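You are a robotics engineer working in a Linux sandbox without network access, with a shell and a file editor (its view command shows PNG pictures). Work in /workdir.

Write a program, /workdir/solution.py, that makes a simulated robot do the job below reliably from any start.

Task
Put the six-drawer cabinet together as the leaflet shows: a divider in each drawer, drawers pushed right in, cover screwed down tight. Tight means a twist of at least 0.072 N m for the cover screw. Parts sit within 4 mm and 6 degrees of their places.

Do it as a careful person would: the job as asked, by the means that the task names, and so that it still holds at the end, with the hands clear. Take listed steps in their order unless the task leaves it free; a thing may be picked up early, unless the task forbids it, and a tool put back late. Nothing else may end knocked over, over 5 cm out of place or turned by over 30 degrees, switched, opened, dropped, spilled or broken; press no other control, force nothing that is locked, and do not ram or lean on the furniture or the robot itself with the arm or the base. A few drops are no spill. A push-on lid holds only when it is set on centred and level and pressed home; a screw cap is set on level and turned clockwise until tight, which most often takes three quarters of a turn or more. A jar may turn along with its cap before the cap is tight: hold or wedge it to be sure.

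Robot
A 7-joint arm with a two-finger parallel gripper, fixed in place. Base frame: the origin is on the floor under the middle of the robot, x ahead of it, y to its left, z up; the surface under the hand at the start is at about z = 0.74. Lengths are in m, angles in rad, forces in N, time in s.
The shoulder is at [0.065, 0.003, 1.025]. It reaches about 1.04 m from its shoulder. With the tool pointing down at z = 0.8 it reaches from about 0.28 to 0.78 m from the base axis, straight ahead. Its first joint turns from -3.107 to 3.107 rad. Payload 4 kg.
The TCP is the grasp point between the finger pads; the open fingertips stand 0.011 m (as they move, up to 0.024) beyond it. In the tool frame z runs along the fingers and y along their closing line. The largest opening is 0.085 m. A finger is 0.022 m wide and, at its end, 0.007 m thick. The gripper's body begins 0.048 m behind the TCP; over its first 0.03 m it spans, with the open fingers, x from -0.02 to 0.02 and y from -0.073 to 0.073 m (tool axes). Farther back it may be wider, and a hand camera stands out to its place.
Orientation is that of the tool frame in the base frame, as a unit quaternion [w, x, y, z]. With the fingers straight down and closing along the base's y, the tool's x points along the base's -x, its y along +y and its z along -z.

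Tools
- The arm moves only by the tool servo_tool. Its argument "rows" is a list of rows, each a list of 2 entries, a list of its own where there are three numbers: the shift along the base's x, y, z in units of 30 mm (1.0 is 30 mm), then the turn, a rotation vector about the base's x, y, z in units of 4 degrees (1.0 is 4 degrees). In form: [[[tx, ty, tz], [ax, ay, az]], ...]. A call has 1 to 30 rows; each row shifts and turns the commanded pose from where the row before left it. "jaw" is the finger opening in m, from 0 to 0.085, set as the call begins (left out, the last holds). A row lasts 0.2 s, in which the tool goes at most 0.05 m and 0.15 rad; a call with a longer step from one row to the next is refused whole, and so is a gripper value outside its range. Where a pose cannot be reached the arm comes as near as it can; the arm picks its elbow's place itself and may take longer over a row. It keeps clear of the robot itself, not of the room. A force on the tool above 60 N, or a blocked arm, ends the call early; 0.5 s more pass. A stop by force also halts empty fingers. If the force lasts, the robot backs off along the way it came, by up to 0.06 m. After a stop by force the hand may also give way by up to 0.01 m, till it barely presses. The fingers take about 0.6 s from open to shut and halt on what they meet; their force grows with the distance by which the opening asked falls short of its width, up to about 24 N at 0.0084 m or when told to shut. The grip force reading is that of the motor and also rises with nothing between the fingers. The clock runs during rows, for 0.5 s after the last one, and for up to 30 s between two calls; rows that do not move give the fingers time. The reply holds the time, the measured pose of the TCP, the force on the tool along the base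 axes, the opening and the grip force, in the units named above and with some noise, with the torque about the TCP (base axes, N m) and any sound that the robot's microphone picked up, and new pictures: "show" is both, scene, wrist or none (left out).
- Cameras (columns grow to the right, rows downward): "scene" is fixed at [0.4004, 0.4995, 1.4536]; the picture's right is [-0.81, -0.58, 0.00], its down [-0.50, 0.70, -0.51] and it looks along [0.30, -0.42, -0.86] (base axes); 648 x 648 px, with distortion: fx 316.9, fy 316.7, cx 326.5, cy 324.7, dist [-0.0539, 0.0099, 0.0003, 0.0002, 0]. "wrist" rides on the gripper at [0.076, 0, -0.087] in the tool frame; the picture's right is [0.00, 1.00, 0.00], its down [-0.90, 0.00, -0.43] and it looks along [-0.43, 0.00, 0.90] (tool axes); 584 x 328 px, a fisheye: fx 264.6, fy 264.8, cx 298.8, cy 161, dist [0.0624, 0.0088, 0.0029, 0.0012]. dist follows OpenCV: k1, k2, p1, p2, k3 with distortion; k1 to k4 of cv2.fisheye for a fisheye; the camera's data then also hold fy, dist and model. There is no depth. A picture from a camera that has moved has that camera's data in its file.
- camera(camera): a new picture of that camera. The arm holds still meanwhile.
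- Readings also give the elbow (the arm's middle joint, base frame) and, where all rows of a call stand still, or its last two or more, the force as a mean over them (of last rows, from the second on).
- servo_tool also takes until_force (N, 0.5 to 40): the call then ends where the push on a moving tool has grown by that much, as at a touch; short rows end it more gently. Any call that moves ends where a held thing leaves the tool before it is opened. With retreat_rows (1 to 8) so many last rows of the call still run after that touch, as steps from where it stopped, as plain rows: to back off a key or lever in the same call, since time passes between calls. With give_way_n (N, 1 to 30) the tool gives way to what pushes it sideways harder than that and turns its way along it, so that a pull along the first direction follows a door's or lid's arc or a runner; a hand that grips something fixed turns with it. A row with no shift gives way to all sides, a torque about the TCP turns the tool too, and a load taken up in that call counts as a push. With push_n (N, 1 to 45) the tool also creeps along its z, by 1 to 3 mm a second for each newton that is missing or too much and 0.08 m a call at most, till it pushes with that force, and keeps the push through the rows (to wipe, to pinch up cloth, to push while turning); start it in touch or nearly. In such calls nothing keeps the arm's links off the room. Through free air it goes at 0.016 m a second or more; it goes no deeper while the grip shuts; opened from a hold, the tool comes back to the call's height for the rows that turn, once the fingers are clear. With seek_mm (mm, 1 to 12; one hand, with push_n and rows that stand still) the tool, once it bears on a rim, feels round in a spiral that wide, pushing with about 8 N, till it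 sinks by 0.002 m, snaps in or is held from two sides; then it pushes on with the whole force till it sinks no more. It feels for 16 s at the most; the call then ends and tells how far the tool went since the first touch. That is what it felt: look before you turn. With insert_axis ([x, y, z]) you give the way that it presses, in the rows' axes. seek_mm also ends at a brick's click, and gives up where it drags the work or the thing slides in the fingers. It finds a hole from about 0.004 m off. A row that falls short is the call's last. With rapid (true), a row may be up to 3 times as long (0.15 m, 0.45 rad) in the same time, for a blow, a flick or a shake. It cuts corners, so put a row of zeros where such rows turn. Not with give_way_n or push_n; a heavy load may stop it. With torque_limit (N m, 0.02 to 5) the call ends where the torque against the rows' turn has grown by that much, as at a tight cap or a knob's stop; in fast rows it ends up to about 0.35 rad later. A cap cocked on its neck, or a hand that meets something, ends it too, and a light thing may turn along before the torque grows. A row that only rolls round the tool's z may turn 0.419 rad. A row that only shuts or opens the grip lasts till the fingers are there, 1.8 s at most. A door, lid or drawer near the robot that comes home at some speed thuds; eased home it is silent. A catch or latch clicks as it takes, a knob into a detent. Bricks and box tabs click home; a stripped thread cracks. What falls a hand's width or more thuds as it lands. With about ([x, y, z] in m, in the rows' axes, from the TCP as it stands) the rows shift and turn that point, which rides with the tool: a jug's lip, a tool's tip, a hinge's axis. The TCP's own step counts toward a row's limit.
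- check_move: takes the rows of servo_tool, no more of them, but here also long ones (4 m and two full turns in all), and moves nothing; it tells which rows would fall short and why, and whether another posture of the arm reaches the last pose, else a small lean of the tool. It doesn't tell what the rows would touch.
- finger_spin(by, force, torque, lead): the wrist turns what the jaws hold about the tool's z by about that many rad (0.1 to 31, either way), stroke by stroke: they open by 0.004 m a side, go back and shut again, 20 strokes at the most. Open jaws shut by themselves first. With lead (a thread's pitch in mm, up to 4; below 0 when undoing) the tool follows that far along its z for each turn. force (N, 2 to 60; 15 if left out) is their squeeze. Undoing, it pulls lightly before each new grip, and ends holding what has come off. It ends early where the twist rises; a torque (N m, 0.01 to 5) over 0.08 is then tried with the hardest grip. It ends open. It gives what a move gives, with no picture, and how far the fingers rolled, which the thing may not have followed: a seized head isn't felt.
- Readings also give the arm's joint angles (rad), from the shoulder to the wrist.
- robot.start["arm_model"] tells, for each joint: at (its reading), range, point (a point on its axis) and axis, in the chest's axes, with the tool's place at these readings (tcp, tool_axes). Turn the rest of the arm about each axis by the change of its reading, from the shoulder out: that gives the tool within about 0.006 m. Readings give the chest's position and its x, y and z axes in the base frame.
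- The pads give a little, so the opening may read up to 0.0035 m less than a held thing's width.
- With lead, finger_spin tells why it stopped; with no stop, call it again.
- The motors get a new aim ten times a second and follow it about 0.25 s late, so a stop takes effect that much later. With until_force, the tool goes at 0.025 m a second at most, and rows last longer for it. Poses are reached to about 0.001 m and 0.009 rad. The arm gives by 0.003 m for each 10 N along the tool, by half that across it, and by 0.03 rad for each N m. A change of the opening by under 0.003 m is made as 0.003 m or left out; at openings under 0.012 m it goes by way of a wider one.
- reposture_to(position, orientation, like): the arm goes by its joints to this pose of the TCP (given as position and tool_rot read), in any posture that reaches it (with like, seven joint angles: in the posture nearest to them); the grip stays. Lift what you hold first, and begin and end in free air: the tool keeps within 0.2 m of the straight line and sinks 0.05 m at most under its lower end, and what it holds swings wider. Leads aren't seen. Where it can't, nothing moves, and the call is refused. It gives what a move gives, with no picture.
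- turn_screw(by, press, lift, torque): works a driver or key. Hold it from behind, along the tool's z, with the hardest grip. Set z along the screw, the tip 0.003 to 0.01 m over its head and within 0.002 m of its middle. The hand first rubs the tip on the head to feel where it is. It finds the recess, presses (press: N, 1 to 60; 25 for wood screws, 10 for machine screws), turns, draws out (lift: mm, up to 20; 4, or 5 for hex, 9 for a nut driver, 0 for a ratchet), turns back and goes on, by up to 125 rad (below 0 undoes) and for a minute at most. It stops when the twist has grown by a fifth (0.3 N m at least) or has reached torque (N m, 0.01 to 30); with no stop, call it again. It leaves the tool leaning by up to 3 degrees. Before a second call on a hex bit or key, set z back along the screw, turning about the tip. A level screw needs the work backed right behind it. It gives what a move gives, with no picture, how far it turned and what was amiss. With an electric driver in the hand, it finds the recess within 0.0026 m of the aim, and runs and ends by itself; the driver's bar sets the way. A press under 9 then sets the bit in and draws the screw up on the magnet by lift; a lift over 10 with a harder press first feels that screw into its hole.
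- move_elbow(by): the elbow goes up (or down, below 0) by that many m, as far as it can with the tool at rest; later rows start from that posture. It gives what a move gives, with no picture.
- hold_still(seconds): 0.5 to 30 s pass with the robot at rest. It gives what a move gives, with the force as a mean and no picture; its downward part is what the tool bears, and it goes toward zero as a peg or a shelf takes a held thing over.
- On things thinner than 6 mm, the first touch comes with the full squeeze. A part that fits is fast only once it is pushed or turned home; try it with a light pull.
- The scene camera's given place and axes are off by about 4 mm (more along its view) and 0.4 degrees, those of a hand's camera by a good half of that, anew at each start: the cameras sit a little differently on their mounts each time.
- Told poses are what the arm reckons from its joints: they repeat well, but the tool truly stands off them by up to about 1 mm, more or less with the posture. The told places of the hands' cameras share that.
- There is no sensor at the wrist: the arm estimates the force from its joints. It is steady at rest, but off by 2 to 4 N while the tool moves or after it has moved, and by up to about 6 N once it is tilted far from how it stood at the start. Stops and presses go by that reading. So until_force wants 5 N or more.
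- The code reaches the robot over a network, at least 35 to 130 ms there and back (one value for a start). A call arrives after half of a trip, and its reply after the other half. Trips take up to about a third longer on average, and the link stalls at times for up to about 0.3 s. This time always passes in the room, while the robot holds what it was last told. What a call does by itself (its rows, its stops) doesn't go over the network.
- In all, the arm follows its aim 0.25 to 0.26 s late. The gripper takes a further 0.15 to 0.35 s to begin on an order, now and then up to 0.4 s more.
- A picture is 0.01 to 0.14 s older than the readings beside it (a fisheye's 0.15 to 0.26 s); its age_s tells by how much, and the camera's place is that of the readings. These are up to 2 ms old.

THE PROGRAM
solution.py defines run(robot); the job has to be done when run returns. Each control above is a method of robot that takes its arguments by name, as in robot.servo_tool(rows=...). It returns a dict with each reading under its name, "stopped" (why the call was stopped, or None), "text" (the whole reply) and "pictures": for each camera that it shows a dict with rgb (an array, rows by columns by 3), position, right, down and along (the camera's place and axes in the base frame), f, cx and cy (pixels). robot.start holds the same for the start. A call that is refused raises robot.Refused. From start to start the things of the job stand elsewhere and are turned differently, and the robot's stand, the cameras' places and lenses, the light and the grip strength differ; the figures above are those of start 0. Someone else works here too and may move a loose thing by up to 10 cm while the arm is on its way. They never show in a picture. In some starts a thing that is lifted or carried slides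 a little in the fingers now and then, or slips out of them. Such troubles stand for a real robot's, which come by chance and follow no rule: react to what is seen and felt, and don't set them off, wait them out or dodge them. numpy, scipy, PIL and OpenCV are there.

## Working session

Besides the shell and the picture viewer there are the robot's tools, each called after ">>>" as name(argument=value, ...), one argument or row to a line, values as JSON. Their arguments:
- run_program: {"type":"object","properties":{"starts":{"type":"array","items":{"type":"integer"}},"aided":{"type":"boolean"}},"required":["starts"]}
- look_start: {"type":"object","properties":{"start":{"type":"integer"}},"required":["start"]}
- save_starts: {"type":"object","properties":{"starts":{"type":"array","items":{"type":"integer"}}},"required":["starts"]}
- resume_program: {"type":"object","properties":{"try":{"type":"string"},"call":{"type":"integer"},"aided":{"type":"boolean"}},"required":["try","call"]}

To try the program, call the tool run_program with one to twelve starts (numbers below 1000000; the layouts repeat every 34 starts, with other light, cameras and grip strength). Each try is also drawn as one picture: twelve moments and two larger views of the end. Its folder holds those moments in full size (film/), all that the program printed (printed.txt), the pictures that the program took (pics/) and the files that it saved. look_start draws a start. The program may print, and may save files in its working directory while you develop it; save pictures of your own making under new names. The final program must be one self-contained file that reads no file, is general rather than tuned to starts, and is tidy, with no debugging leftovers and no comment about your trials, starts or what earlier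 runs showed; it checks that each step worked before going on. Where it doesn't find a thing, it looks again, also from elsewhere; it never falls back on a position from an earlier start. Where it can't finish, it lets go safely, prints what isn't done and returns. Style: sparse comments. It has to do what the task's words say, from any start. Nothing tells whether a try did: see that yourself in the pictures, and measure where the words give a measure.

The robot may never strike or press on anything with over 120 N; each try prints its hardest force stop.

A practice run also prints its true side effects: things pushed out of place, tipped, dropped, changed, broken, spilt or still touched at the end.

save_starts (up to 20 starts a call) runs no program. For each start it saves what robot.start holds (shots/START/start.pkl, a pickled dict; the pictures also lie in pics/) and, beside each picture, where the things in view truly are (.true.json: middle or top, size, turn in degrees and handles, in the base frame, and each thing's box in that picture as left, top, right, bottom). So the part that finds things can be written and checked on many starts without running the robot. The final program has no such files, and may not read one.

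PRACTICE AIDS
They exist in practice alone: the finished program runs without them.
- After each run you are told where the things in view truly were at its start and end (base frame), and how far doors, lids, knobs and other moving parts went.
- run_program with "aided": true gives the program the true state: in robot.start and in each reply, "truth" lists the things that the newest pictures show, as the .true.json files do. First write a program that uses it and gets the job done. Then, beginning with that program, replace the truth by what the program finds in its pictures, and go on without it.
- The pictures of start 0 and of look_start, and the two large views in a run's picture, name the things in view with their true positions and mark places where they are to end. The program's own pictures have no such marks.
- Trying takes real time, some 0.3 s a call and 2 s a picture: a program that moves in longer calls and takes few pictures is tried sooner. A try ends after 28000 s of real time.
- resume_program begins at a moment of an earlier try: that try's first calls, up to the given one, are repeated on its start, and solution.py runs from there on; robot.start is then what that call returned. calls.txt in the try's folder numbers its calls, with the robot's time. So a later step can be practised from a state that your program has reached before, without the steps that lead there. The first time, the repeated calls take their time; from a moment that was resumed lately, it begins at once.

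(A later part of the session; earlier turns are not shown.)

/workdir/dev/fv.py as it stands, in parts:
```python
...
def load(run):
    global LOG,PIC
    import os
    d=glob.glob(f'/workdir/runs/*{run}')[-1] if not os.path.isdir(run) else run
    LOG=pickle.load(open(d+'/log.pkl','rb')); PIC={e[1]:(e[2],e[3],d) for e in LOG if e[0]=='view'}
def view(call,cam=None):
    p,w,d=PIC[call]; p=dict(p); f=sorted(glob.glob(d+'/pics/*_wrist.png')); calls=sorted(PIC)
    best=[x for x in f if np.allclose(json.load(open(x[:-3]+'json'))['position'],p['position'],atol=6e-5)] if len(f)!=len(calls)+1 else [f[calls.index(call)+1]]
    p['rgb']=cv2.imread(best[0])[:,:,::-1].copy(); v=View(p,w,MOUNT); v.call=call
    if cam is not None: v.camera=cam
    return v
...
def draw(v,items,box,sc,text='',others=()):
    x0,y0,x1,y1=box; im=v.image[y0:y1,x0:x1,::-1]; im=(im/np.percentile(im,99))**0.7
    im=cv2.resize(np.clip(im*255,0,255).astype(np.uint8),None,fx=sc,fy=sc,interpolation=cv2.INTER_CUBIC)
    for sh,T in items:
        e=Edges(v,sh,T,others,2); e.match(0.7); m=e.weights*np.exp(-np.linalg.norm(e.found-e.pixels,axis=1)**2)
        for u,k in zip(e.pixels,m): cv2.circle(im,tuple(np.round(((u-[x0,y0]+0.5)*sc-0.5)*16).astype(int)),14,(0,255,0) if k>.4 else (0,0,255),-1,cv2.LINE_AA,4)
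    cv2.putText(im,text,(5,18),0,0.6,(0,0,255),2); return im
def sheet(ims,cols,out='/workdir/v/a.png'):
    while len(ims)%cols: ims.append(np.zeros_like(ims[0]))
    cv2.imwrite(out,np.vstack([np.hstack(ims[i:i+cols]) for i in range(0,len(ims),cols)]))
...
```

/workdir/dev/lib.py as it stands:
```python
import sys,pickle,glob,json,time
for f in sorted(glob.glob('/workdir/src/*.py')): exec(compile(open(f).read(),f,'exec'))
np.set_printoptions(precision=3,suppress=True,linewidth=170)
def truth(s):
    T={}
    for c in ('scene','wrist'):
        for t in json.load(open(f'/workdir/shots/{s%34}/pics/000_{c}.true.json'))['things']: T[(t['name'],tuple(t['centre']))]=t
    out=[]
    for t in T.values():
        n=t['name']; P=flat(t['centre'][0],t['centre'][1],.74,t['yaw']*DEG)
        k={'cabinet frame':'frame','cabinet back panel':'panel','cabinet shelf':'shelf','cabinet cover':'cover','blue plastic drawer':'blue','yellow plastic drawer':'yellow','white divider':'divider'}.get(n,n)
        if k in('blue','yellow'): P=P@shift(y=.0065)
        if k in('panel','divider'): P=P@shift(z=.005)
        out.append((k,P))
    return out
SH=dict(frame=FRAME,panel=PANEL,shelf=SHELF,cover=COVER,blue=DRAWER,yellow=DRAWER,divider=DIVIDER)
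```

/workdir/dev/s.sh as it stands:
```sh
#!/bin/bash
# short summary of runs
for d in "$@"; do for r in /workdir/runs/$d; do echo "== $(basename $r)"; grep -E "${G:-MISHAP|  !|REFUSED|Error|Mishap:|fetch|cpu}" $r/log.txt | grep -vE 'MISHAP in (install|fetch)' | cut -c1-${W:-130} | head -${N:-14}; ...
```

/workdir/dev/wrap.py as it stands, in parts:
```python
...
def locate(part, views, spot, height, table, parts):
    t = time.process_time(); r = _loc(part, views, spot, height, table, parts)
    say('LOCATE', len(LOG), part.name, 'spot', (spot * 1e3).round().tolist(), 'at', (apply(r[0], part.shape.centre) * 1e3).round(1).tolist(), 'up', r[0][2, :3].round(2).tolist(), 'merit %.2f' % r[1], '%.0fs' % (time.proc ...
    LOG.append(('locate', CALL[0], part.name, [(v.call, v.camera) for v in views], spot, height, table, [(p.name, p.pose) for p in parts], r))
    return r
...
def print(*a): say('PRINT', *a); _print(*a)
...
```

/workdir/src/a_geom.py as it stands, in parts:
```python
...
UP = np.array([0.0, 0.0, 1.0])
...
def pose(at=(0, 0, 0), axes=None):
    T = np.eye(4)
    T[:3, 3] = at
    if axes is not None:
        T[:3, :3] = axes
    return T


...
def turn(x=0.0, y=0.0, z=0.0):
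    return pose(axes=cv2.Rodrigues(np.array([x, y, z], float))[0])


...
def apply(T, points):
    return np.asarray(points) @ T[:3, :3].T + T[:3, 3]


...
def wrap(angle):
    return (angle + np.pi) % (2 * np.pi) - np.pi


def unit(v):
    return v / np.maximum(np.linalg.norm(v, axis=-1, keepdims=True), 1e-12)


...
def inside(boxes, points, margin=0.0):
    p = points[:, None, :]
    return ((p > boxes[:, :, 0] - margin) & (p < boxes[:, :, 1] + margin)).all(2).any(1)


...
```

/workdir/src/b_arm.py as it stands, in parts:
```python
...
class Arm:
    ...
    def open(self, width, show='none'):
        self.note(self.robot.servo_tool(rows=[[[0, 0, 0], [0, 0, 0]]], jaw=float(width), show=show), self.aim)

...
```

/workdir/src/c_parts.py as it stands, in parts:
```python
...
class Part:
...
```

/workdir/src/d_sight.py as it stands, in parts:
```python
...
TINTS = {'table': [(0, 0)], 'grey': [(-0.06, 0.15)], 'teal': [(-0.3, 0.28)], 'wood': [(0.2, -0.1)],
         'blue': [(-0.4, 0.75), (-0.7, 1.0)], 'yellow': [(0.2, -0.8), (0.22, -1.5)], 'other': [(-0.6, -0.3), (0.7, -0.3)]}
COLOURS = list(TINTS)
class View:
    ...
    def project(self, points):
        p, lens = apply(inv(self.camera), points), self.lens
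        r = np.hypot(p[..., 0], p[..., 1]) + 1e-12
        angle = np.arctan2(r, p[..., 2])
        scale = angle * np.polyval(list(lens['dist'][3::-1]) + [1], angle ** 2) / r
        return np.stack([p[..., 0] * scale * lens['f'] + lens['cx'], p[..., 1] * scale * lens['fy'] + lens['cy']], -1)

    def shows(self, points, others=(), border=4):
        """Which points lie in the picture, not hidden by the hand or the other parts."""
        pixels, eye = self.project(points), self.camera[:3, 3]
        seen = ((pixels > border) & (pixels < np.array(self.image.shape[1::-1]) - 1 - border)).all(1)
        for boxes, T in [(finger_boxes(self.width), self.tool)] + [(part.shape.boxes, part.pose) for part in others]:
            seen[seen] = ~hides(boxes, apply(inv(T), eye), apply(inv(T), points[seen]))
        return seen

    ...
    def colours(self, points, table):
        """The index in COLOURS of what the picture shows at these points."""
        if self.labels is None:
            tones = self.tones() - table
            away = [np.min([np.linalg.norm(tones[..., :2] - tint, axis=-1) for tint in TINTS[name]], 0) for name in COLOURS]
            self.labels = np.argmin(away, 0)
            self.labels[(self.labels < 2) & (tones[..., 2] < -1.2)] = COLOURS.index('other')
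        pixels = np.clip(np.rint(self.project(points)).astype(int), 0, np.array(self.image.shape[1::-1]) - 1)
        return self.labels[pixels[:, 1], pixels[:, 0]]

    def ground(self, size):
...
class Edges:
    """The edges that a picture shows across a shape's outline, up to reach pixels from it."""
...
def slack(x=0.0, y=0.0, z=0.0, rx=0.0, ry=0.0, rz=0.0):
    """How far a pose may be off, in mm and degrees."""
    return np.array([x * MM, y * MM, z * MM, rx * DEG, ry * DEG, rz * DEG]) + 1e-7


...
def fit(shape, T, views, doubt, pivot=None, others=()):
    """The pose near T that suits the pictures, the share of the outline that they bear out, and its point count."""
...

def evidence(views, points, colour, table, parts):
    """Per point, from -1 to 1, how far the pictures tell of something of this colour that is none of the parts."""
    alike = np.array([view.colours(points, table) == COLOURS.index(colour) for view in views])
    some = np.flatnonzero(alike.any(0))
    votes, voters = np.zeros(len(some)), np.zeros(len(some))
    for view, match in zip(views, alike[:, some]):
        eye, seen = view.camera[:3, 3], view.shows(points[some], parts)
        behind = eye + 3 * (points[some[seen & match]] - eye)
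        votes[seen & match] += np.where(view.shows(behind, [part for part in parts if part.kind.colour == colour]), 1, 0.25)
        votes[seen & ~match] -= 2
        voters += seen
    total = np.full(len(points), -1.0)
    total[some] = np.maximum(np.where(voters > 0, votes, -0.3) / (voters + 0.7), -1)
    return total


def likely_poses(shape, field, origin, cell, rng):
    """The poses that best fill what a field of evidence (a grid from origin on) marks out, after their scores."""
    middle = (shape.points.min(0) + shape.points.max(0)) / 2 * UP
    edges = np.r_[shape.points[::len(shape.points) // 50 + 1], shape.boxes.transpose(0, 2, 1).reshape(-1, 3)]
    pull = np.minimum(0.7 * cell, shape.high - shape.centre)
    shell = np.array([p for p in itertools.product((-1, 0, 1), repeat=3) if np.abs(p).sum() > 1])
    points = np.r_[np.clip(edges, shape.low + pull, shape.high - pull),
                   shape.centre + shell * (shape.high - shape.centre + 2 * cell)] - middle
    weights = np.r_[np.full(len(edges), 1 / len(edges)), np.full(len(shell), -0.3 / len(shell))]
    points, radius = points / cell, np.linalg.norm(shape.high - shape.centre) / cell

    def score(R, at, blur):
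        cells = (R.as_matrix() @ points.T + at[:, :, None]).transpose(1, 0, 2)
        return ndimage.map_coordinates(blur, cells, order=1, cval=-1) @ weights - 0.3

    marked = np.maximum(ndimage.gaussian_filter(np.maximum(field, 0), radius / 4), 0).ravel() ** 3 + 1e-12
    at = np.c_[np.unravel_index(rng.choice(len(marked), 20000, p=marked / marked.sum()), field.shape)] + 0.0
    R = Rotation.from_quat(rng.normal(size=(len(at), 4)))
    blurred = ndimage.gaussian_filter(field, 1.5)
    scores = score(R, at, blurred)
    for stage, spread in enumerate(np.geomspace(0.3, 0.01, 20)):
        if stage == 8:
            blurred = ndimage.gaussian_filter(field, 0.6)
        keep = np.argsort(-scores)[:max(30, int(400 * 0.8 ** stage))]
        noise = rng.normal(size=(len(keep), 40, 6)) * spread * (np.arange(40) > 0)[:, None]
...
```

>>> run_program(
  starts=[4,5],
  aided=true,
)

```text
start 4: the program ran to its end; ended at 809 s after 220 calls; force stops 5, the hardest at 92 N; side effects: none; picture: runs/026_start4/film.png
truly, at the start (base frame, m): cabinet frame middle [0.607, 0.076, 0.786], turned -2.0 degrees; cabinet back panel middle [0.518, -0.134, 0.78], turned -96.0 degrees; cabinet shelf middle [0.654, -0.126, 0.758], turned -104.0 degrees; blue plastic drawer middle [0.391, 0.374, 0.756], turned -88.0 degrees; white divider middle [0.355, 0.199, 0.758], turned -65.0 degrees; blue plastic drawer middle [0.414, 0.613, 0.756], turned 118.0 degrees; white divider middle [0.385, 0.214, 0.758], turned -65.0 degrees; blue plastic drawer middle [0.561, 0.442, 0.756], turned -87.0 degrees; white divider middle [0.416, 0.229, 0.758], turned -65.0 degrees; yellow plastic drawer middle [0.37, 0.458, 0.756], turned -95.0 degrees; white divider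 middle [0.447, 0.243, 0.758], turned -65.0 degrees; yellow plastic drawer middle [0.651, 0.251, 0.756], turned -83.0 degrees; white divider middle [0.477, 0.258, 0.758], turned -65.0 degrees; yellow plastic drawer middle [0.632, 0.569, 0.756], turned -72.0 degrees; white divider middle [0.508, 0.272, 0.758], turned -65.0 degrees; cabinet cover middle [0.393, -0.103, 0.762], turned -84.0 degrees
truly, at the end (base frame, m): cabinet frame middle [0.607, 0.076, 0.786], turned -2.0 degrees; cabinet back panel middle [0.609, 0.094, 0.792], turned -3.0 degrees; cabinet shelf middle [0.654, -0.126, 0.758], turned -104.0 degrees; blue plastic drawer middle [0.391, 0.374, 0.756], turned -88.0 degrees; blue plastic drawer middle [0.414, 0.613, 0.756], turned 118.0 degrees; yellow plastic drawer middle [0.37, 0.458, 0.756], turned -95.0 degrees; yellow plastic drawer middle [0.651, 0.251, 0.756], turned -83.0 degrees; masking tape middle [0.176, -0.653, 0.96], turned 160.0 degrees
Could not withdraw in good order: the arm was stopped: stopped in row 5: the force on the tool passed its limit at 74 N (the readings are from after the stop); the commanded pose is now the measured one.

start 5: the program ran to its end; ended at 1523 s after 352 calls; force stops 0; side effects: none; picture: runs/026_start5/film.png
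truly, at the start (base frame, m): cabinet frame middle [0.517, 0.082, 0.786], turned -58.0 degrees; cabinet back panel middle [0.736, -0.024, 0.78], turned -52.0 degrees; cabinet shelf middle [0.783, 0.105, 0.758], turned -31.0 degrees; blue plastic drawer middle [0.316, 0.272, 0.756], turned -39.0 degrees; white divider middle [0.402, 0.207, 0.758], turned -43.0 degrees; blue plastic drawer middle [0.182, 0.434, 0.756], turned -21.0 degrees; white divider middle [0.425, 0.232, 0.758], turned -43.0 degrees; blue plastic drawer middle [0.395, 0.485, 0.756], turned -39.0 degrees; white divider middle [0.448, 0.257, 0.758], turned -43.0 degrees; yellow plastic drawer middle [0.285, 0.347, 0.756], turned -44.0 degrees; white divider middle [0.471, 0.282, 0.758], turned -43.0 degrees; yellow plastic drawer middle [0.428, 0.374, 0.756], turned -60.0 degrees; white divider middle [0.494, 0.307, 0.758], turned -43.0 degrees; yellow plastic drawer middle [0.305, 0.587, 0.756], turned -80.0 degrees; white divider middle [0.517, 0.333, 0.758], turned -43.0 degrees; cabinet cover middle [0.662, -0.103, 0.762], turned -50.0 degrees
truly, at the end (base frame, m): cabinet frame middle [0.517, 0.082, 0.786], turned -58.0 degrees; cabinet back panel middle [0.622, 0.128, 0.77], turned 143.0 degrees; cabinet shelf middle [0.783, 0.105, 0.758], turned -31.0 degrees; blue plastic drawer middle [0.316, 0.272, 0.756], turned -39.0 degrees; white divider middle [0.402, 0.207, 0.758], turned -43.0 degrees; blue plastic drawer middle [0.182, 0.434, 0.756], turned -21.0 degrees; white divider middle [0.425, 0.232, 0.758], turned -43.0 degrees; blue plastic drawer middle [0.395, 0.485, 0.756], turned -39.0 degrees; white divider middle [0.448, 0.257, 0.758], turned -43.0 degrees; yellow plastic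 drawer middle [0.285, 0.347, 0.756], turned -44.0 degrees; white divider middle [0.471, 0.282, 0.758], turned -43.0 degrees; yellow plastic drawer middle [0.428, 0.374, 0.756], turned -60.0 degrees; white divider middle [0.494, 0.307, 0.758], turned -43.0 degrees; yellow plastic drawer middle [0.305, 0.587, 0.756], turned -80.0 degrees; white divider middle [0.517, 0.333, 0.758], turned -43.0 degrees; cabinet cover middle [0.662, -0.103, 0.762], turned -50.0 degrees
```

```bash
cd /workdir; G='MISHAP|  !|REFUSED|fetch|cpu|LOCATE|CORNER|transfer|take|RESULT|END|lay_down|=>' N=45 W=170 dev/s.sh '026*'
cat > dev/lv.py <<'E'
# lv.py run scale half idx...  overlay of logged locate() results
exec(open('/workdir/dev/fv.py').read())
def largs(i):
    _,call,name,vs,spot,h,tone,parts,r=LOG[i]
    return Part(name),[view(*v) for v in vs],spot,h,tone,[Part(n,T) for n,T in parts],r
def lshow(part,V,T,parts,half,sc,txt):
    out=[]
    for v in V:
        u=v.project(apply(T,part.shape.centre)).round().astype(int); x=int(np.clip(u[0],half,584-half)); y=int(np.clip(u[1],half,328-half))
        out.append(draw(v,[(part.shape,T)],(x-half,y-half,x+half,y+half),sc,txt,parts))
    return out
if sys.argv[0].endswith('lv.py'):
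    ims=[]
    for a in sys.argv[3:]:
        if 'start' in a: load(a); continue
        part,V,spot,h,tone,parts,r=largs(int(a)); ims+=lshow(part,V,r[0],parts,int(sys.argv[2]),float(sys.argv[1]),a)
    sheet(ims,4)
E
```

```text
== 026_start4
  17    87 CORNER 0.64 [-0.1 -2.1  0.6]
  19    93 CORNER 0.28 [ 1.4 -1.5  1.3]
  21   100 CORNER 0.55 [ 1.9 -1.4  1.2]
  23   107 CORNER 0.55 [ 1.1 -1.1  1.6]
  23   107 take back panel w4 c0.00 None
  34   134   ! servo_tool z171 INJECTED at z 171 
  34   134   MISHAP in insert the back panel has slipped out
  50   184 LOCATE 133 back panel spot [600.0, 106.0, 807.0] at [557.7, 112.3, 868.1] up [0.93, 0.36, 0.1] merit 0.18 3s
  56   216 LOCATE 150 back panel spot [609.0, 128.0, 769.0] at [607.5, 119.5, 799.1] up [0.0, 0.4, 0.91] merit 0.46 3s
  56   216 fetch back panel 
  56   216 transfer back panel 0 w4 c0.32 (0, 195, 0) 
  56   216 take back panel w4 c0.32 (0, 195, 0)
  64   242   MISHAP in take the back panel is not taken
  81   295 LOCATE 220 back panel spot [608.0, 98.0, 789.0] at [554.3, 109.1, 842.1] up [-0.96, -0.26, 0.09] merit 0.14 3s
  87   327 LOCATE 237 back panel spot [608.0, 120.0, 769.0] at [612.2, 97.1, 777.4] up [-0.0, 0.91, 0.41] merit 0.48 2s
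  87   327 fetch back panel 
  87   327 transfer back panel 0 w4 c0.71 (0, 180, 0) 
  87   327 take back panel w4 c0.71 (0, 180, 0)
  96   352   MISHAP in take the back panel is not taken
 113   406 LOCATE 309 back panel spot [608.0, 98.0, 789.0] at [613.5, 99.7, 773.5] up [-0.0, 0.86, 0.51] merit 0.47 2s
 113   406 fetch back panel 
 113   406 transfer back panel 0 w4 c0.43 (0, 210, 1) 
 113   406 take back panel w4 c0.43 (0, 210, 1)
 120   428   MISHAP in take the back panel is not taken
 138   487 LOCATE 379 back panel spot [608.0, 98.0, 789.0] at [559.6, 102.7, 838.6] up [-0.97, -0.23, 0.07] merit 0.13 3s
 144   519 LOCATE 396 back panel spot [613.0, 99.0, 769.0] at [602.7, 98.6, 790.2] up [0.24, 0.91, 0.32] merit 0.28 2s
 149   549 LOCATE 411 back panel spot [824.0, -238.0, 843.0] at [814.0, -314.9, 806.5] up [0.58, 0.74, 0.33] merit 0.26 2s
 155   577 LOCATE 428 back panel spot [520.0, -126.0, 771.0] at [503.2, -91.2, 821.1] up [-0.93, 0.29, 0.22] merit 0.15 2s
 172   634 LOCATE 479 back panel spot [608.0, 98.0, 789.0] at [611.8, 99.2, 773.9] up [-0.0, 0.87, 0.49] merit 0.46 2s
 172   634 fetch back panel 
 172   634 transfer back panel 0 w4 c0.38 (0, 210, 0) 
 172   634 take back panel w4 c0.38 (0, 210, 0)
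 181   660   MISHAP in take the back panel is not taken
 198   714 LOCATE 551 back panel spot [608.0, 98.0, 789.0] at [553.7, 109.4, 844.8] up [0.97, 0.23, 0.1] merit 0.16 3s
 204   746 LOCATE 568 back panel spot [612.0, 99.0, 769.0] at [606.8, 98.7, 794.7] up [0.32, 0.91, 0.27] merit 0.25 2s
 210   776 LOCATE 585 back panel spot [520.0, -134.0, 771.0] at [502.0, -93.4, 826.2] up [-0.89, 0.29, 0.34] merit 0.20 2s
 215   801   MISHAP in hunt the arm was stopped: it fell short
 216   802   ! servo_tool z240 stopped in row 5: the force on the tool passed its limit at  stops so far: 1, the hardest at 76 N
 216   802   MISHAP in recover the arm was stopped: stopped in row 5: the force on the tool passed its limit at 76 N (the readings are from after the stop); the commanded
 217   804   ! servo_tool z238 stopped in row 5: the force on the tool passed its limit at  stops so far: 2, the hardest at 76 N
 217   804   MISHAP in recover the arm was stopped: stopped in row 5: the force on the tool passed its limit at 74 N (the readings are from after the stop); the commanded
 218   805   ! servo_tool z244 stopped in row 6: the force on the tool passed its limit at  stops so far: 3, the hardest at 92 N
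 218   805   MISHAP in recover the arm was stopped: stopped in row 6: the force on the tool passed its limit at 92 N (the readings are from after the stop); the commanded
 219   807   ! servo_tool z240 stopped in row 5: the force on the tool passed its limit at  stops so far: 4, the hardest at 92 N
 219   807   MISHAP in recover the arm was stopped: stopped in row 5: the force on the tool passed its limit at 80 N (the readings are from after the stop); the commanded
== 026_start5
  17    82 CORNER 0.84 [0.9 1.3 0.2]
  19    88 CORNER 0.54 [-0.1  0.7  1. ]
  21    94 CORNER 0.71 [-0.9  1.5  0.2]
  23   101 CORNER 0.91 [0.3 1.7 1.4]
  23   101 take back panel w4 c0.00 None
  32   122   ! servo_tool z193 INJECTED at z 193 
  32   122   MISHAP in insert the back panel has slipped out
  47   168 LOCATE 124 back panel spot [632.0, 122.0, 770.0] at [599.9, 116.0, 872.1] up [-0.06, 0.08, 1.0] merit 0.25 2s
  52   194 LOCATE 139 back panel spot [580.0, 87.0, 768.0] at [652.6, 150.4, 822.2] up [-0.98, -0.21, 0.01] merit 0.21 2s
  57   224 LOCATE 154 back panel spot [864.0, -366.0, 830.0] at [837.8, -416.1, 866.9] up [-0.98, -0.17, 0.13] merit 0.17 2s
  62   254 LOCATE 169 back panel spot [792.0, -398.0, 836.0] at [756.0, -470.1, 896.5] up [-0.0, -0.19, 0.98] merit 0.12 2s
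  79   315 LOCATE 220 back panel spot [632.0, 122.0, 770.0] at [592.4, 163.0, 818.5] up [-0.98, 0.16, 0.11] merit 0.12 3s
  84   341 LOCATE 235 back panel spot [580.0, 87.0, 768.0] at [641.8, 144.5, 823.0] up [-0.98, -0.17, 0.05] merit 0.09 2s
  89   368 LOCATE 250 back panel spot [1072.0, 114.0, 794.0] at [1081.9, 109.1, 805.3] up [0.6, -0.75, 0.28] merit 0.21 2s
  94   395 LOCATE 265 back panel spot [880.0, -366.0, 818.0] at [862.7, -462.0, 898.2] up [-0.26, 0.95, 0.2] merit -0.03 2s
 110   452 LOCATE 314 back panel spot [624.0, 130.0, 770.0] at [624.9, 123.8, 771.2] up [-0.08, 0.92, 0.38] merit 0.23 2s
 115   480 LOCATE 329 back panel spot [580.0, 87.0, 768.0] at [625.4, 129.1, 757.4] up [-0.11, 0.88, 0.46] merit 0.35 2s
 120   508 LOCATE 344 back panel spot [1056.0, 130.0, 800.0] at [1081.4, 118.1, 793.9] up [-0.49, 0.81, 0.33] merit 0.31 2s
 125   535 LOCATE 359 back panel spot [1024.0, 26.0, 818.0] at [1076.4, 77.6, 779.6] up [0.43, 0.9, 0.06] merit 0.28 1s
 142   590 LOCATE 410 back panel spot [632.0, 122.0, 770.0] at [598.2, 146.4, 823.8] up [-0.97, -0.25, 0.05] merit 0.10 2s
 147   617 LOCATE 425 back panel spot [580.0, 87.0, 768.0] at [640.3, 143.4, 823.4] up [0.98, 0.2, 0.05] merit 0.09 2s
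 152   647 LOCATE 440 back panel spot [864.0, -366.0, 830.0] at [834.8, -415.3, 888.2] up [-0.97, -0.19, 0.11] merit 0.17 2s
 157   677 LOCATE 455 back panel spot [792.0, -398.0, 836.0] at [728.6, -488.7, 933.7] up [0.94, -0.18, 0.3] merit 0.11 2s
 174   736 LOCATE 506 back panel spot [632.0, 122.0, 770.0] at [619.7, 134.6, 826.6] up [0.75, -0.07, 0.66] merit 0.15 3s
 179   763 LOCATE 521 back panel spot [580.0, 87.0, 768.0] at [640.2, 147.4, 823.0] up [-0.93, -0.36, 0.05] merit 0.08 2s
 184   789 LOCATE 536 back panel spot [1072.0, 114.0, 794.0] at [1083.7, 105.3, 801.7] up [-0.63, 0.78, 0.04] merit 0.25 2s
 189   814 LOCATE 551 back panel spot [880.0, -374.0, 818.0] at [878.2, -489.6, 900.6] up [-0.46, 0.48, 0.75] merit -0.06 2s
 206   872 LOCATE 602 back panel spot [624.0, 130.0, 770.0] at [621.0, 126.1, 765.9] up [0.05, 0.93, 0.35] merit 0.31 2s
 211   899 LOCATE 617 back panel spot [580.0, 87.0, 768.0] at [665.7, 139.9, 816.3] up [-0.87, -0.24, 0.43] merit 0.20 2s
 216   927 LOCATE 632 back panel spot [1056.0, 130.0, 800.0] at [1083.1, 114.4, 789.8] up [-0.47, 0.82, 0.33] merit 0.26 2s
 221   954 LOCATE 647 back panel spot [1016.0, 26.0, 818.0] at [1074.7, 113.8, 794.6] up [-0.62, 0.78, 0.09] merit 0.03 2s
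 238  1011 LOCATE 698 back panel spot [640.0, 114.0, 770.0] at [628.0, 133.7, 774.8] up [0.01, -0.36, 0.93] merit 0.17 3s
 243  1038 LOCATE 713 back panel spot [580.0, 87.0, 768.0] at [639.4, 154.1, 822.3] up [-0.99, 0.16, -0.04] merit 0.10 2s
 248  1068 LOCATE 728 back panel spot [864.0, -358.0, 836.0] at [889.9, -455.9, 944.2] up [-0.01, 0.53, 0.85] merit 0.08 2s
 253  1095 LOCATE 743 back panel spot [800.0, -398.0, 836.0] at [755.6, -470.8, 889.7] up [0.62, -0.18, 0.76] merit 0.16 2s
 270  1155 LOCATE 794 back panel spot [632.0, 122.0, 770.0] at [596.2, 144.9, 823.7] up [0.99, -0.14, 0.09] merit 0.13 2s
 275  1181 LOCATE 809 back panel spot [580.0, 87.0, 768.0] at [643.6, 145.4, 821.8] up [-0.97, -0.23, 0.03] merit 0.11 2s
 280  1210 LOCATE 824 back panel spot [888.0, -382.0, 806.0] at [837.0, -463.3, 852.6] up [-0.88, 0.07, 0.47] merit 0.13 2s
 285  1233 LOCATE 839 back panel spot [1072.0, 114.0, 794.0] at [1072.4, 106.5, 806.0] up [0.66, -0.66, 0.35] merit 0.21 2s
 303  1294 LOCATE 892 back panel spot [624.0, 130.0, 770.0] at [622.1, 127.9, 768.3] up [0.01, 0.84, 0.54] merit 0.20 2s
 308  1322 LOCATE 907 back panel spot [580.0, 87.0, 768.0] at [631.7, 142.6, 826.0] up [0.92, 0.38, -0.02] merit 0.10 2s
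 313  1346 LOCATE 922 back panel spot [1056.0, 122.0, 800.0] at [1089.9, 107.7, 789.6] up [-0.51, 0.82, 0.27] merit 0.34 2s
 318  1370 LOCATE 937 back panel spot [1016.0, 18.0, 824.0] at [1080.9, 79.4, 778.8] up [-0.44, -0.9, 0.05] merit 0.22 2s
 335  1427 LOCATE 988 back panel spot [640.0, 114.0, 770.0] at [626.3, 134.1, 775.7] up [0.03, -0.2, 0.98] merit 0.15 3s
 340  1454 LOCATE 1003 back panel spot [580.0, 87.0, 768.0] at [663.7, 123.3, 824.3] up [0.96, -0.27, 0.12] merit 0.15 2s
```

```bash
cd /workdir && cat > dev/q13.py <<'E'
exec(open('/workdir/dev/lv.py').read())
PAL=np.array([(120,160,170),(255,255,255),(130,110,0),(0,90,200),(255,0,0),(0,230,255),(0,0,0)],np.uint8)
ims=[]
for run,i in (('026_start4',150),('026_start5',124)):
    load(run); part,V,spot,h,tone,parts,r=largs(i); print(tone)
    A=[draw(v,[(part.shape,r[0])],(92,0,492,300),0.75,'',parts) for v in V]; ims+=A
    for v in V: v.colours(spot[None],tone); ims.append(cv2.resize(PAL[v.labels][:300,92:492],None,fx=.75,fy=.75))
sheet(ims,4)
load('026_start4')
for e in LOG:
    if e[0]=='call' and 211<=e[1]<=217: r=e[4]; print(e[1],np.round(r['position'],3),np.round(r['joint angles'],2),r['force'],r['elbow'],len(e[3].get('rows',[])))
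E
python dev/q13.py
```

```text
[ 0.059 -0.206  4.913]
[ 0.147 -0.335  4.9  ]
211 [ 0.347 -0.31   0.959] [-0.73  0.26  0.22  1.88 -0.22  0.86  0.27] [0.6, -1.4, 0.6] [0.1368, -0.077, 1.4309] 30
212 [ 0.11  -0.406  0.924] [-1.18  0.39  0.78  2.04 -0.88  0.99 -1.1 ] [-1.0, -1.5, 1.7] [0.116, -0.1531, 1.4132] 30
213 [ 0.11  -0.406  0.924] [-1.18  0.38  0.78  2.04 -0.88  0.99 -1.1 ] [-0.9, -1.7, 1.7] [0.1161, -0.152, 1.413] 1
214 [ 0.21  -0.47   0.989] [-0.57  0.6   0.82  1.44 -0.08  1.24 -1.47] [-0.1, -1.5, -0.1] [0.259, -0.1371, 1.3689] 15
215 [ 0.241 -0.526  0.98 ] [-1.12  0.56  0.26  1.32 -0.22  1.17  0.17] [-21.0, 0.0, 3.2] [0.153, -0.206, 1.38] 21
216 [ 0.252 -0.521  0.98 ] [-1.22  0.58  0.2   1.3  -0.33  1.23  0.3 ] [-0.3, -2.1, 0.3] [0.136, -0.218, 1.3761] 16
217 [ 0.259 -0.521  0.978] [-1.25  0.59  0.17  1.3  -0.38  1.23  0.33] [-3.3, -2.1, -0.1] [0.128, -0.2249, 1.374] 11
```

View /workdir/v/a.png

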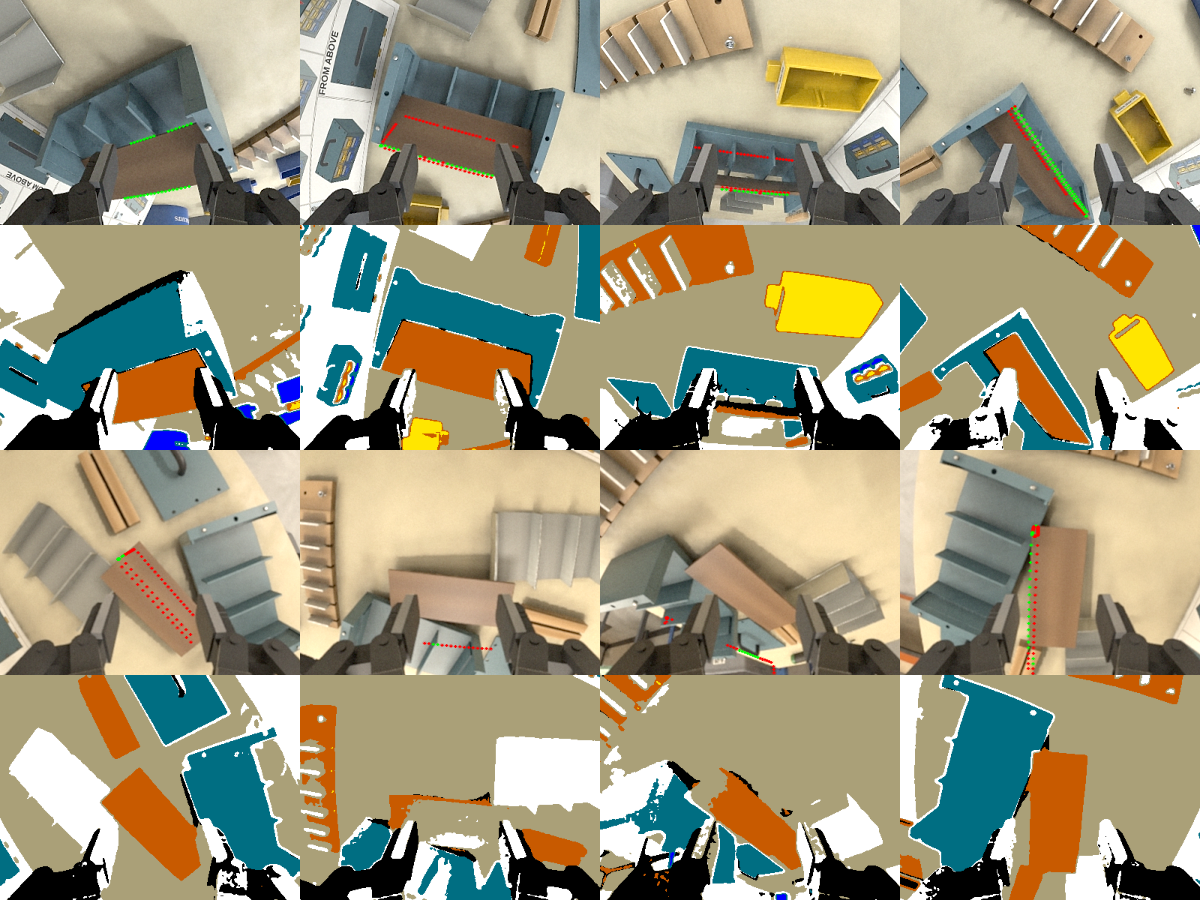

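```bash
cd /workdir && python - <<'E'
def sub(f,a,b):
    s=open(f).read(); assert s.count(a)==1,(f,a,s.count(a)); open(f,'w').write(s.replace(a,b))
def between(f,a,b,new):
    s=open(f).read(); i=s.index(a); j=s.index(b,i) if b else len(s); open(f,'w').write(s[:i]+new+s[j:])
D='src/d_sight.py'
sub(D,'''        pixels = np.clip(np.rint(self.project(points)).astype(int), 0, np.array(self.image.shape[1::-1]) - 1)
        return self.labels[pixels[:, 1], pixels[:, 0]]
''','''        return self.labels[self.cells(self.project(points))]

    def cells(self, pixels):
        """Rows and columns of the nearest pixels."""
        pixels = np.clip(np.rint(pixels).astype(int), 0, np.array(self.image.shape[1::-1]) - 1)
        return pixels[..., 1], pixels[..., 0]

    def likeness(self, colour, table):
        """Per pixel, from -1 to 1, how much more it is like this colour than like any other, glare allowed for."""
        tones, white = self.tones(0.8) - table, np.array(TINTS['grey'][0])
        own = np.min([np.linalg.norm(tones[..., :2] - tint - glare * (white - tint), axis=-1) + 0.06 * glare
                      for tint in TINTS[colour] for glare in (0, 0.2, 0.4, 0.6)], 0)
        rest = np.min([np.linalg.norm(tones[..., :2] - tint, axis=-1) for name in COLOURS if name != colour for tint in TINTS[name]], 0)
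        return np.where((colour == 'grey') & (tones[..., 2] < -1), -1, np.clip((rest - own) / 0.08, -1, 1))

    def edges(self, parts):
        """For each of 12 directions, how far each pixel is from an edge that runs so and is none of the parts'."""
        smooth = cv2.GaussianBlur(self.image, (0, 0), 0.9)
        dx, dy = (cv2.Sobel(smooth, -1, *order, scale=1 / 8) for order in ((1, 0), (0, 1)))
        xx, yy, xy = ((a * b).sum(2) for a, b in ((dx, dx), (dy, dy), (dx, dy)))
        across, slope = 0.5 * np.arctan2(2 * xy, xx - yy), np.sqrt(xx + yy)
        grid, step = np.mgrid[:slope.shape[0], :slope.shape[1]], np.array([np.sin(across), np.cos(across)])
        ridge = slope > np.maximum(1.6 * self.faint, np.maximum(*(ndimage.map_coordinates(slope, grid + k * step, order=1) for k in (-1, 1))))
        known = np.zeros((12,) + slope.shape, np.uint8)
        for part in parts:
            edges = Edges(self, part.shape, part.pose, [other for other in parts if other is not part], 0, 9999)
            bins = np.rint(np.arctan2(*edges.normals.T[::-1]) * 12 / np.pi).astype(int) % 12
            known[(bins, *self.cells(edges.pixels))] = 1
        maps = []
        for i in range(12):
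            along = ridge & (np.abs(wrap(2 * across - i * np.pi / 6)) < 0.55)
            old = cv2.dilate(known[i], np.ones((5, 5))) > 0
            maps.append(np.minimum(*(cv2.distanceTransform(np.uint8(~mask), cv2.DIST_L2, 3) + extra
                                     for mask, extra in ((along & ~old, 0), (along, 1.5)))))
        return np.array(maps)
''')
between(D,"def evidence(",None,'''def evidence(views, points, colour, table, parts):
    """Per point, from -1 to 1, how far the pictures tell of something of this colour that is none of the parts."""
    votes = np.array([np.float32(view.likeness(colour, table))[view.cells(view.project(points))] for view in views])
    some = np.flatnonzero((votes > 0.3).sum(0) > len(views) // 8)
    votes, voters = votes[:, some], np.full(len(some), 0.25 * len(views))
    for view, vote in zip(views, votes):
        eye, seen = view.camera[:3, 3], view.shows(points[some], parts)
        vote *= seen
        new = view.shows(eye + 3 * (points[some[vote > 0]] - eye), [part for part in parts if part.kind.colour == colour])
        vote[vote > 0] *= np.where(new, 1, 0.25)
        voters += 0.75 * seen
    total = np.full(len(points), -1.0)
    total[some] = np.maximum((np.minimum(votes, 1.5 * votes).sum(0) - 0.5) / voters, -1)
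    return total


class Search:
    """Anneals many poses of a shape toward those that fill a field of evidence and put their edges on the pictures'."""

    def __init__(self, shape, field, origin, cell, views, parts):
        self.shape, self.field, self.origin, self.cell = shape, field, origin, cell
        self.views = [(view, view.edges(parts)) for view in views]
        self.middle = (shape.points.min(0) + shape.points.max(0)) / 2 * UP
        self.radius = np.linalg.norm(shape.high - shape.centre)
        chosen = np.linspace(0, len(shape.points) - 1, 60).astype(int)
        self.edge, self.tangents = shape.points[chosen] - self.middle, unit(shape.tangents[chosen])
        pull = np.minimum(0.7 * cell, shape.high - shape.centre)
        inner = np.r_[shape.points[chosen], (shape.points[chosen[::2]] + shape.points[chosen[::-2]]) / 2]
        self.inner = np.clip(inner, shape.low + pull, shape.high - pull) - self.middle

    def score(self, R, at, blur):
        """blur is how far a pose may be off."""
        turned = R.as_matrix().transpose(0, 2, 1)
        cells = (self.inner @ turned + at[:, None] - self.origin) / self.cell
        score = ndimage.map_coordinates(self.field, cells.transpose(2, 0, 1), order=1, cval=-1).mean(1)
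        points, tangents = self.edge @ turned + at[:, None], self.tangents @ turned
        for view, distances in self.views if blur < 0.15 * self.radius else ():
            pixels = view.project(points)
            along = view.project(points + 1e-4 * tangents) - pixels
            bins = np.rint(np.arctan2(along[..., 0], -along[..., 1]) * 12 / np.pi).astype(int) % 12
            near = 1 / (1 + (distances[(bins, *view.cells(pixels))] / (1 + blur * 600)) ** 2)
            score += 1.5 * near.mean(1) / len(self.views)
        return score

    def poses(self):
        """The distinct poses that come out, the best first."""
        rng = np.random.default_rng(0)
        marked = ndimage.gaussian_filter(np.maximum(self.field, 0), self.radius / self.cell / 4).ravel() ** 3 + 1e-15
        cells = np.unravel_index(rng.choice(len(marked), 30000, p=marked / marked.sum()), self.field.shape)
        at, R = self.origin + self.cell * np.c_[cells], Rotation.from_quat(rng.normal(size=(30000, 4)))
        scores = self.score(R, at, self.radius)
        for stage, spread in enumerate(np.geomspace(0.3, 0.006, 24)):
            keep = np.argsort(-scores)[:max(16, int(500 * 0.8 ** stage))]
            noise = rng.normal(size=(len(keep), 30, 6)) * spread * (np.arange(30) > 0)[:, None]
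            at = (at[keep, None] + 0.5 * self.radius * noise[..., :3]).reshape(-1, 3)
            R = Rotation.from_rotvec(noise[..., 3:].reshape(-1, 3)) * R[np.repeat(keep, 30)]
            scores = self.score(R, at, spread * self.radius)
            best = scores.reshape(-1, 30).argmax(1) + 30 * np.arange(len(keep))
            R, at, scores = R[best], at[best], scores[best]
        found = []
        for i in np.argsort(-scores):
            T = pose(at[i], R[i].as_matrix()) @ pose(-self.middle)
            corners = cKDTree(apply(T, self.shape.corners))
            if all(corners.query(apply(other, self.shape.corners))[0].max() > 0.004 for other in found):
                found.append(T)
        return found

    def filled(self, T):
        return self.score(Rotation.from_matrix(T[None, :3, :3]), apply(T, [self.middle]), self.radius)[0]


def locate(part, views, far_views, spot, height, table, parts):
    """The pose of a part that lies anyhow near a spot, and how well the pictures bear it out."""
    shape = part.shape
    radius = np.linalg.norm(shape.high - shape.centre)
    cell, reach = min(0.004, radius / 14), 1.2 * radius + 0.025
    origin = np.r_[spot[:2] - reach, max(height - cell / 2, spot[2] - reach)]
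    grid = np.stack(np.mgrid[tuple(slice(a, b, cell) for a, b in zip(origin, spot + reach))], -1)
    points = grid.reshape(-1, 3)
    field = evidence(views + far_views, points, part.kind.colour, table, parts)
    for other in parts:
        field[field > -1] -= inside(other.shape.boxes, apply(inv(other.pose), points[field > -1]), -cell / 2)
    search = Search(shape, (field - (points[:, 2] < height)).reshape(grid.shape[:3]), origin, cell, views, parts)
    middle, best = pose(search.middle), (-1, None)
    for guess in search.poses()[:3]:
        guesses = [guess @ middle @ turn(*np.pi * axis) @ inv(middle) for axis in np.r_[np.zeros((1, 3)), np.eye(3)]]
        for T in [max(guesses, key=lambda T: T[2, 2])] if part.kind.holder else guesses:
            for doubt in (slack(2, 2, 2, 0.5, 0.5, 0.5), slack(1, 1, 1, 2, 2, 2)):
                T, share, count = fit(shape, T, views, doubt, T @ middle, parts)
            sunk = max(0, height - 0.003 - apply(T, shape.boxes.transpose(0, 2, 1))[..., 2].min())
            merit = share * count / (count + 15) + min(0, search.filled(T) - 0.1) - 30 * sunk + 0.02 * T[2, 2]
            best = max(best, (merit, T), key=lambda option: option[0])
    return best[::-1]
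''')
E
cat > dev/q14.py <<'E'
exec(open('/workdir/dev/lv.py').read())
ims=[]
for run,ids in (('026_start4',(133,150,237,396,428)),('026_start5',(124,139,329,154))):
    load(run)
    for i in ids:
        part,V,spot,h,tone,parts,r=largs(i); t=time.time()
        T,m=locate(part,V,[],spot,h,tone,parts); print(i,(apply(T,part.shape.centre)*1e3).round(1),T[2,:3].round(2),round(m,2),round(time.time()-t,1))
        ims+=lshow(part,V[:2],T,parts,110,1.2,str(i))
sheet(ims,6)
E
python dev/q14.py
```

```text
133 [607.5 104.2 810.4] [0.   0.82 0.57] 0.81 4.2
150 [607.4 104.  810.6] [-0.    0.83  0.56] 0.8 4.1
237 [610.5  94.4 791.3] [-0.  1.  0.] 0.76 3.8
396 [609.   94.9 791.3] [ 0. -1.  0.] 0.8 4.1
428 [ 511.1 -110.8  818. ] [-0.81  0.33  0.48] -0.28 3.6
124 [621.9 127.  769.6] [-0.13  0.99  0.02] 0.68 3.5
139 [621.8 127.6 769.5] [-0.14  0.99  0.03] 0.69 3.9
329 [621.9 127.4 769.3] [-0.13  0.99  0.02] 0.7 4.1
154 [ 761.6 -470.2  828.7] [0.97 0.22 0.05] 0.1 4.0
```

```bash
cd /workdir && ls && wc -l src/* dev/wrap.py
```

```text
build.sh
dev
pics
runs
shots
solution.py
src
start0
v
   192 src/a_geom.py
   150 src/b_arm.py
   206 src/c_parts.py
   390 src/d_sight.py
   112 src/e_map.py
   514 src/f_cell.py
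   268 src/g_job.py
   149 dev/wrap.py
  1981 total
```

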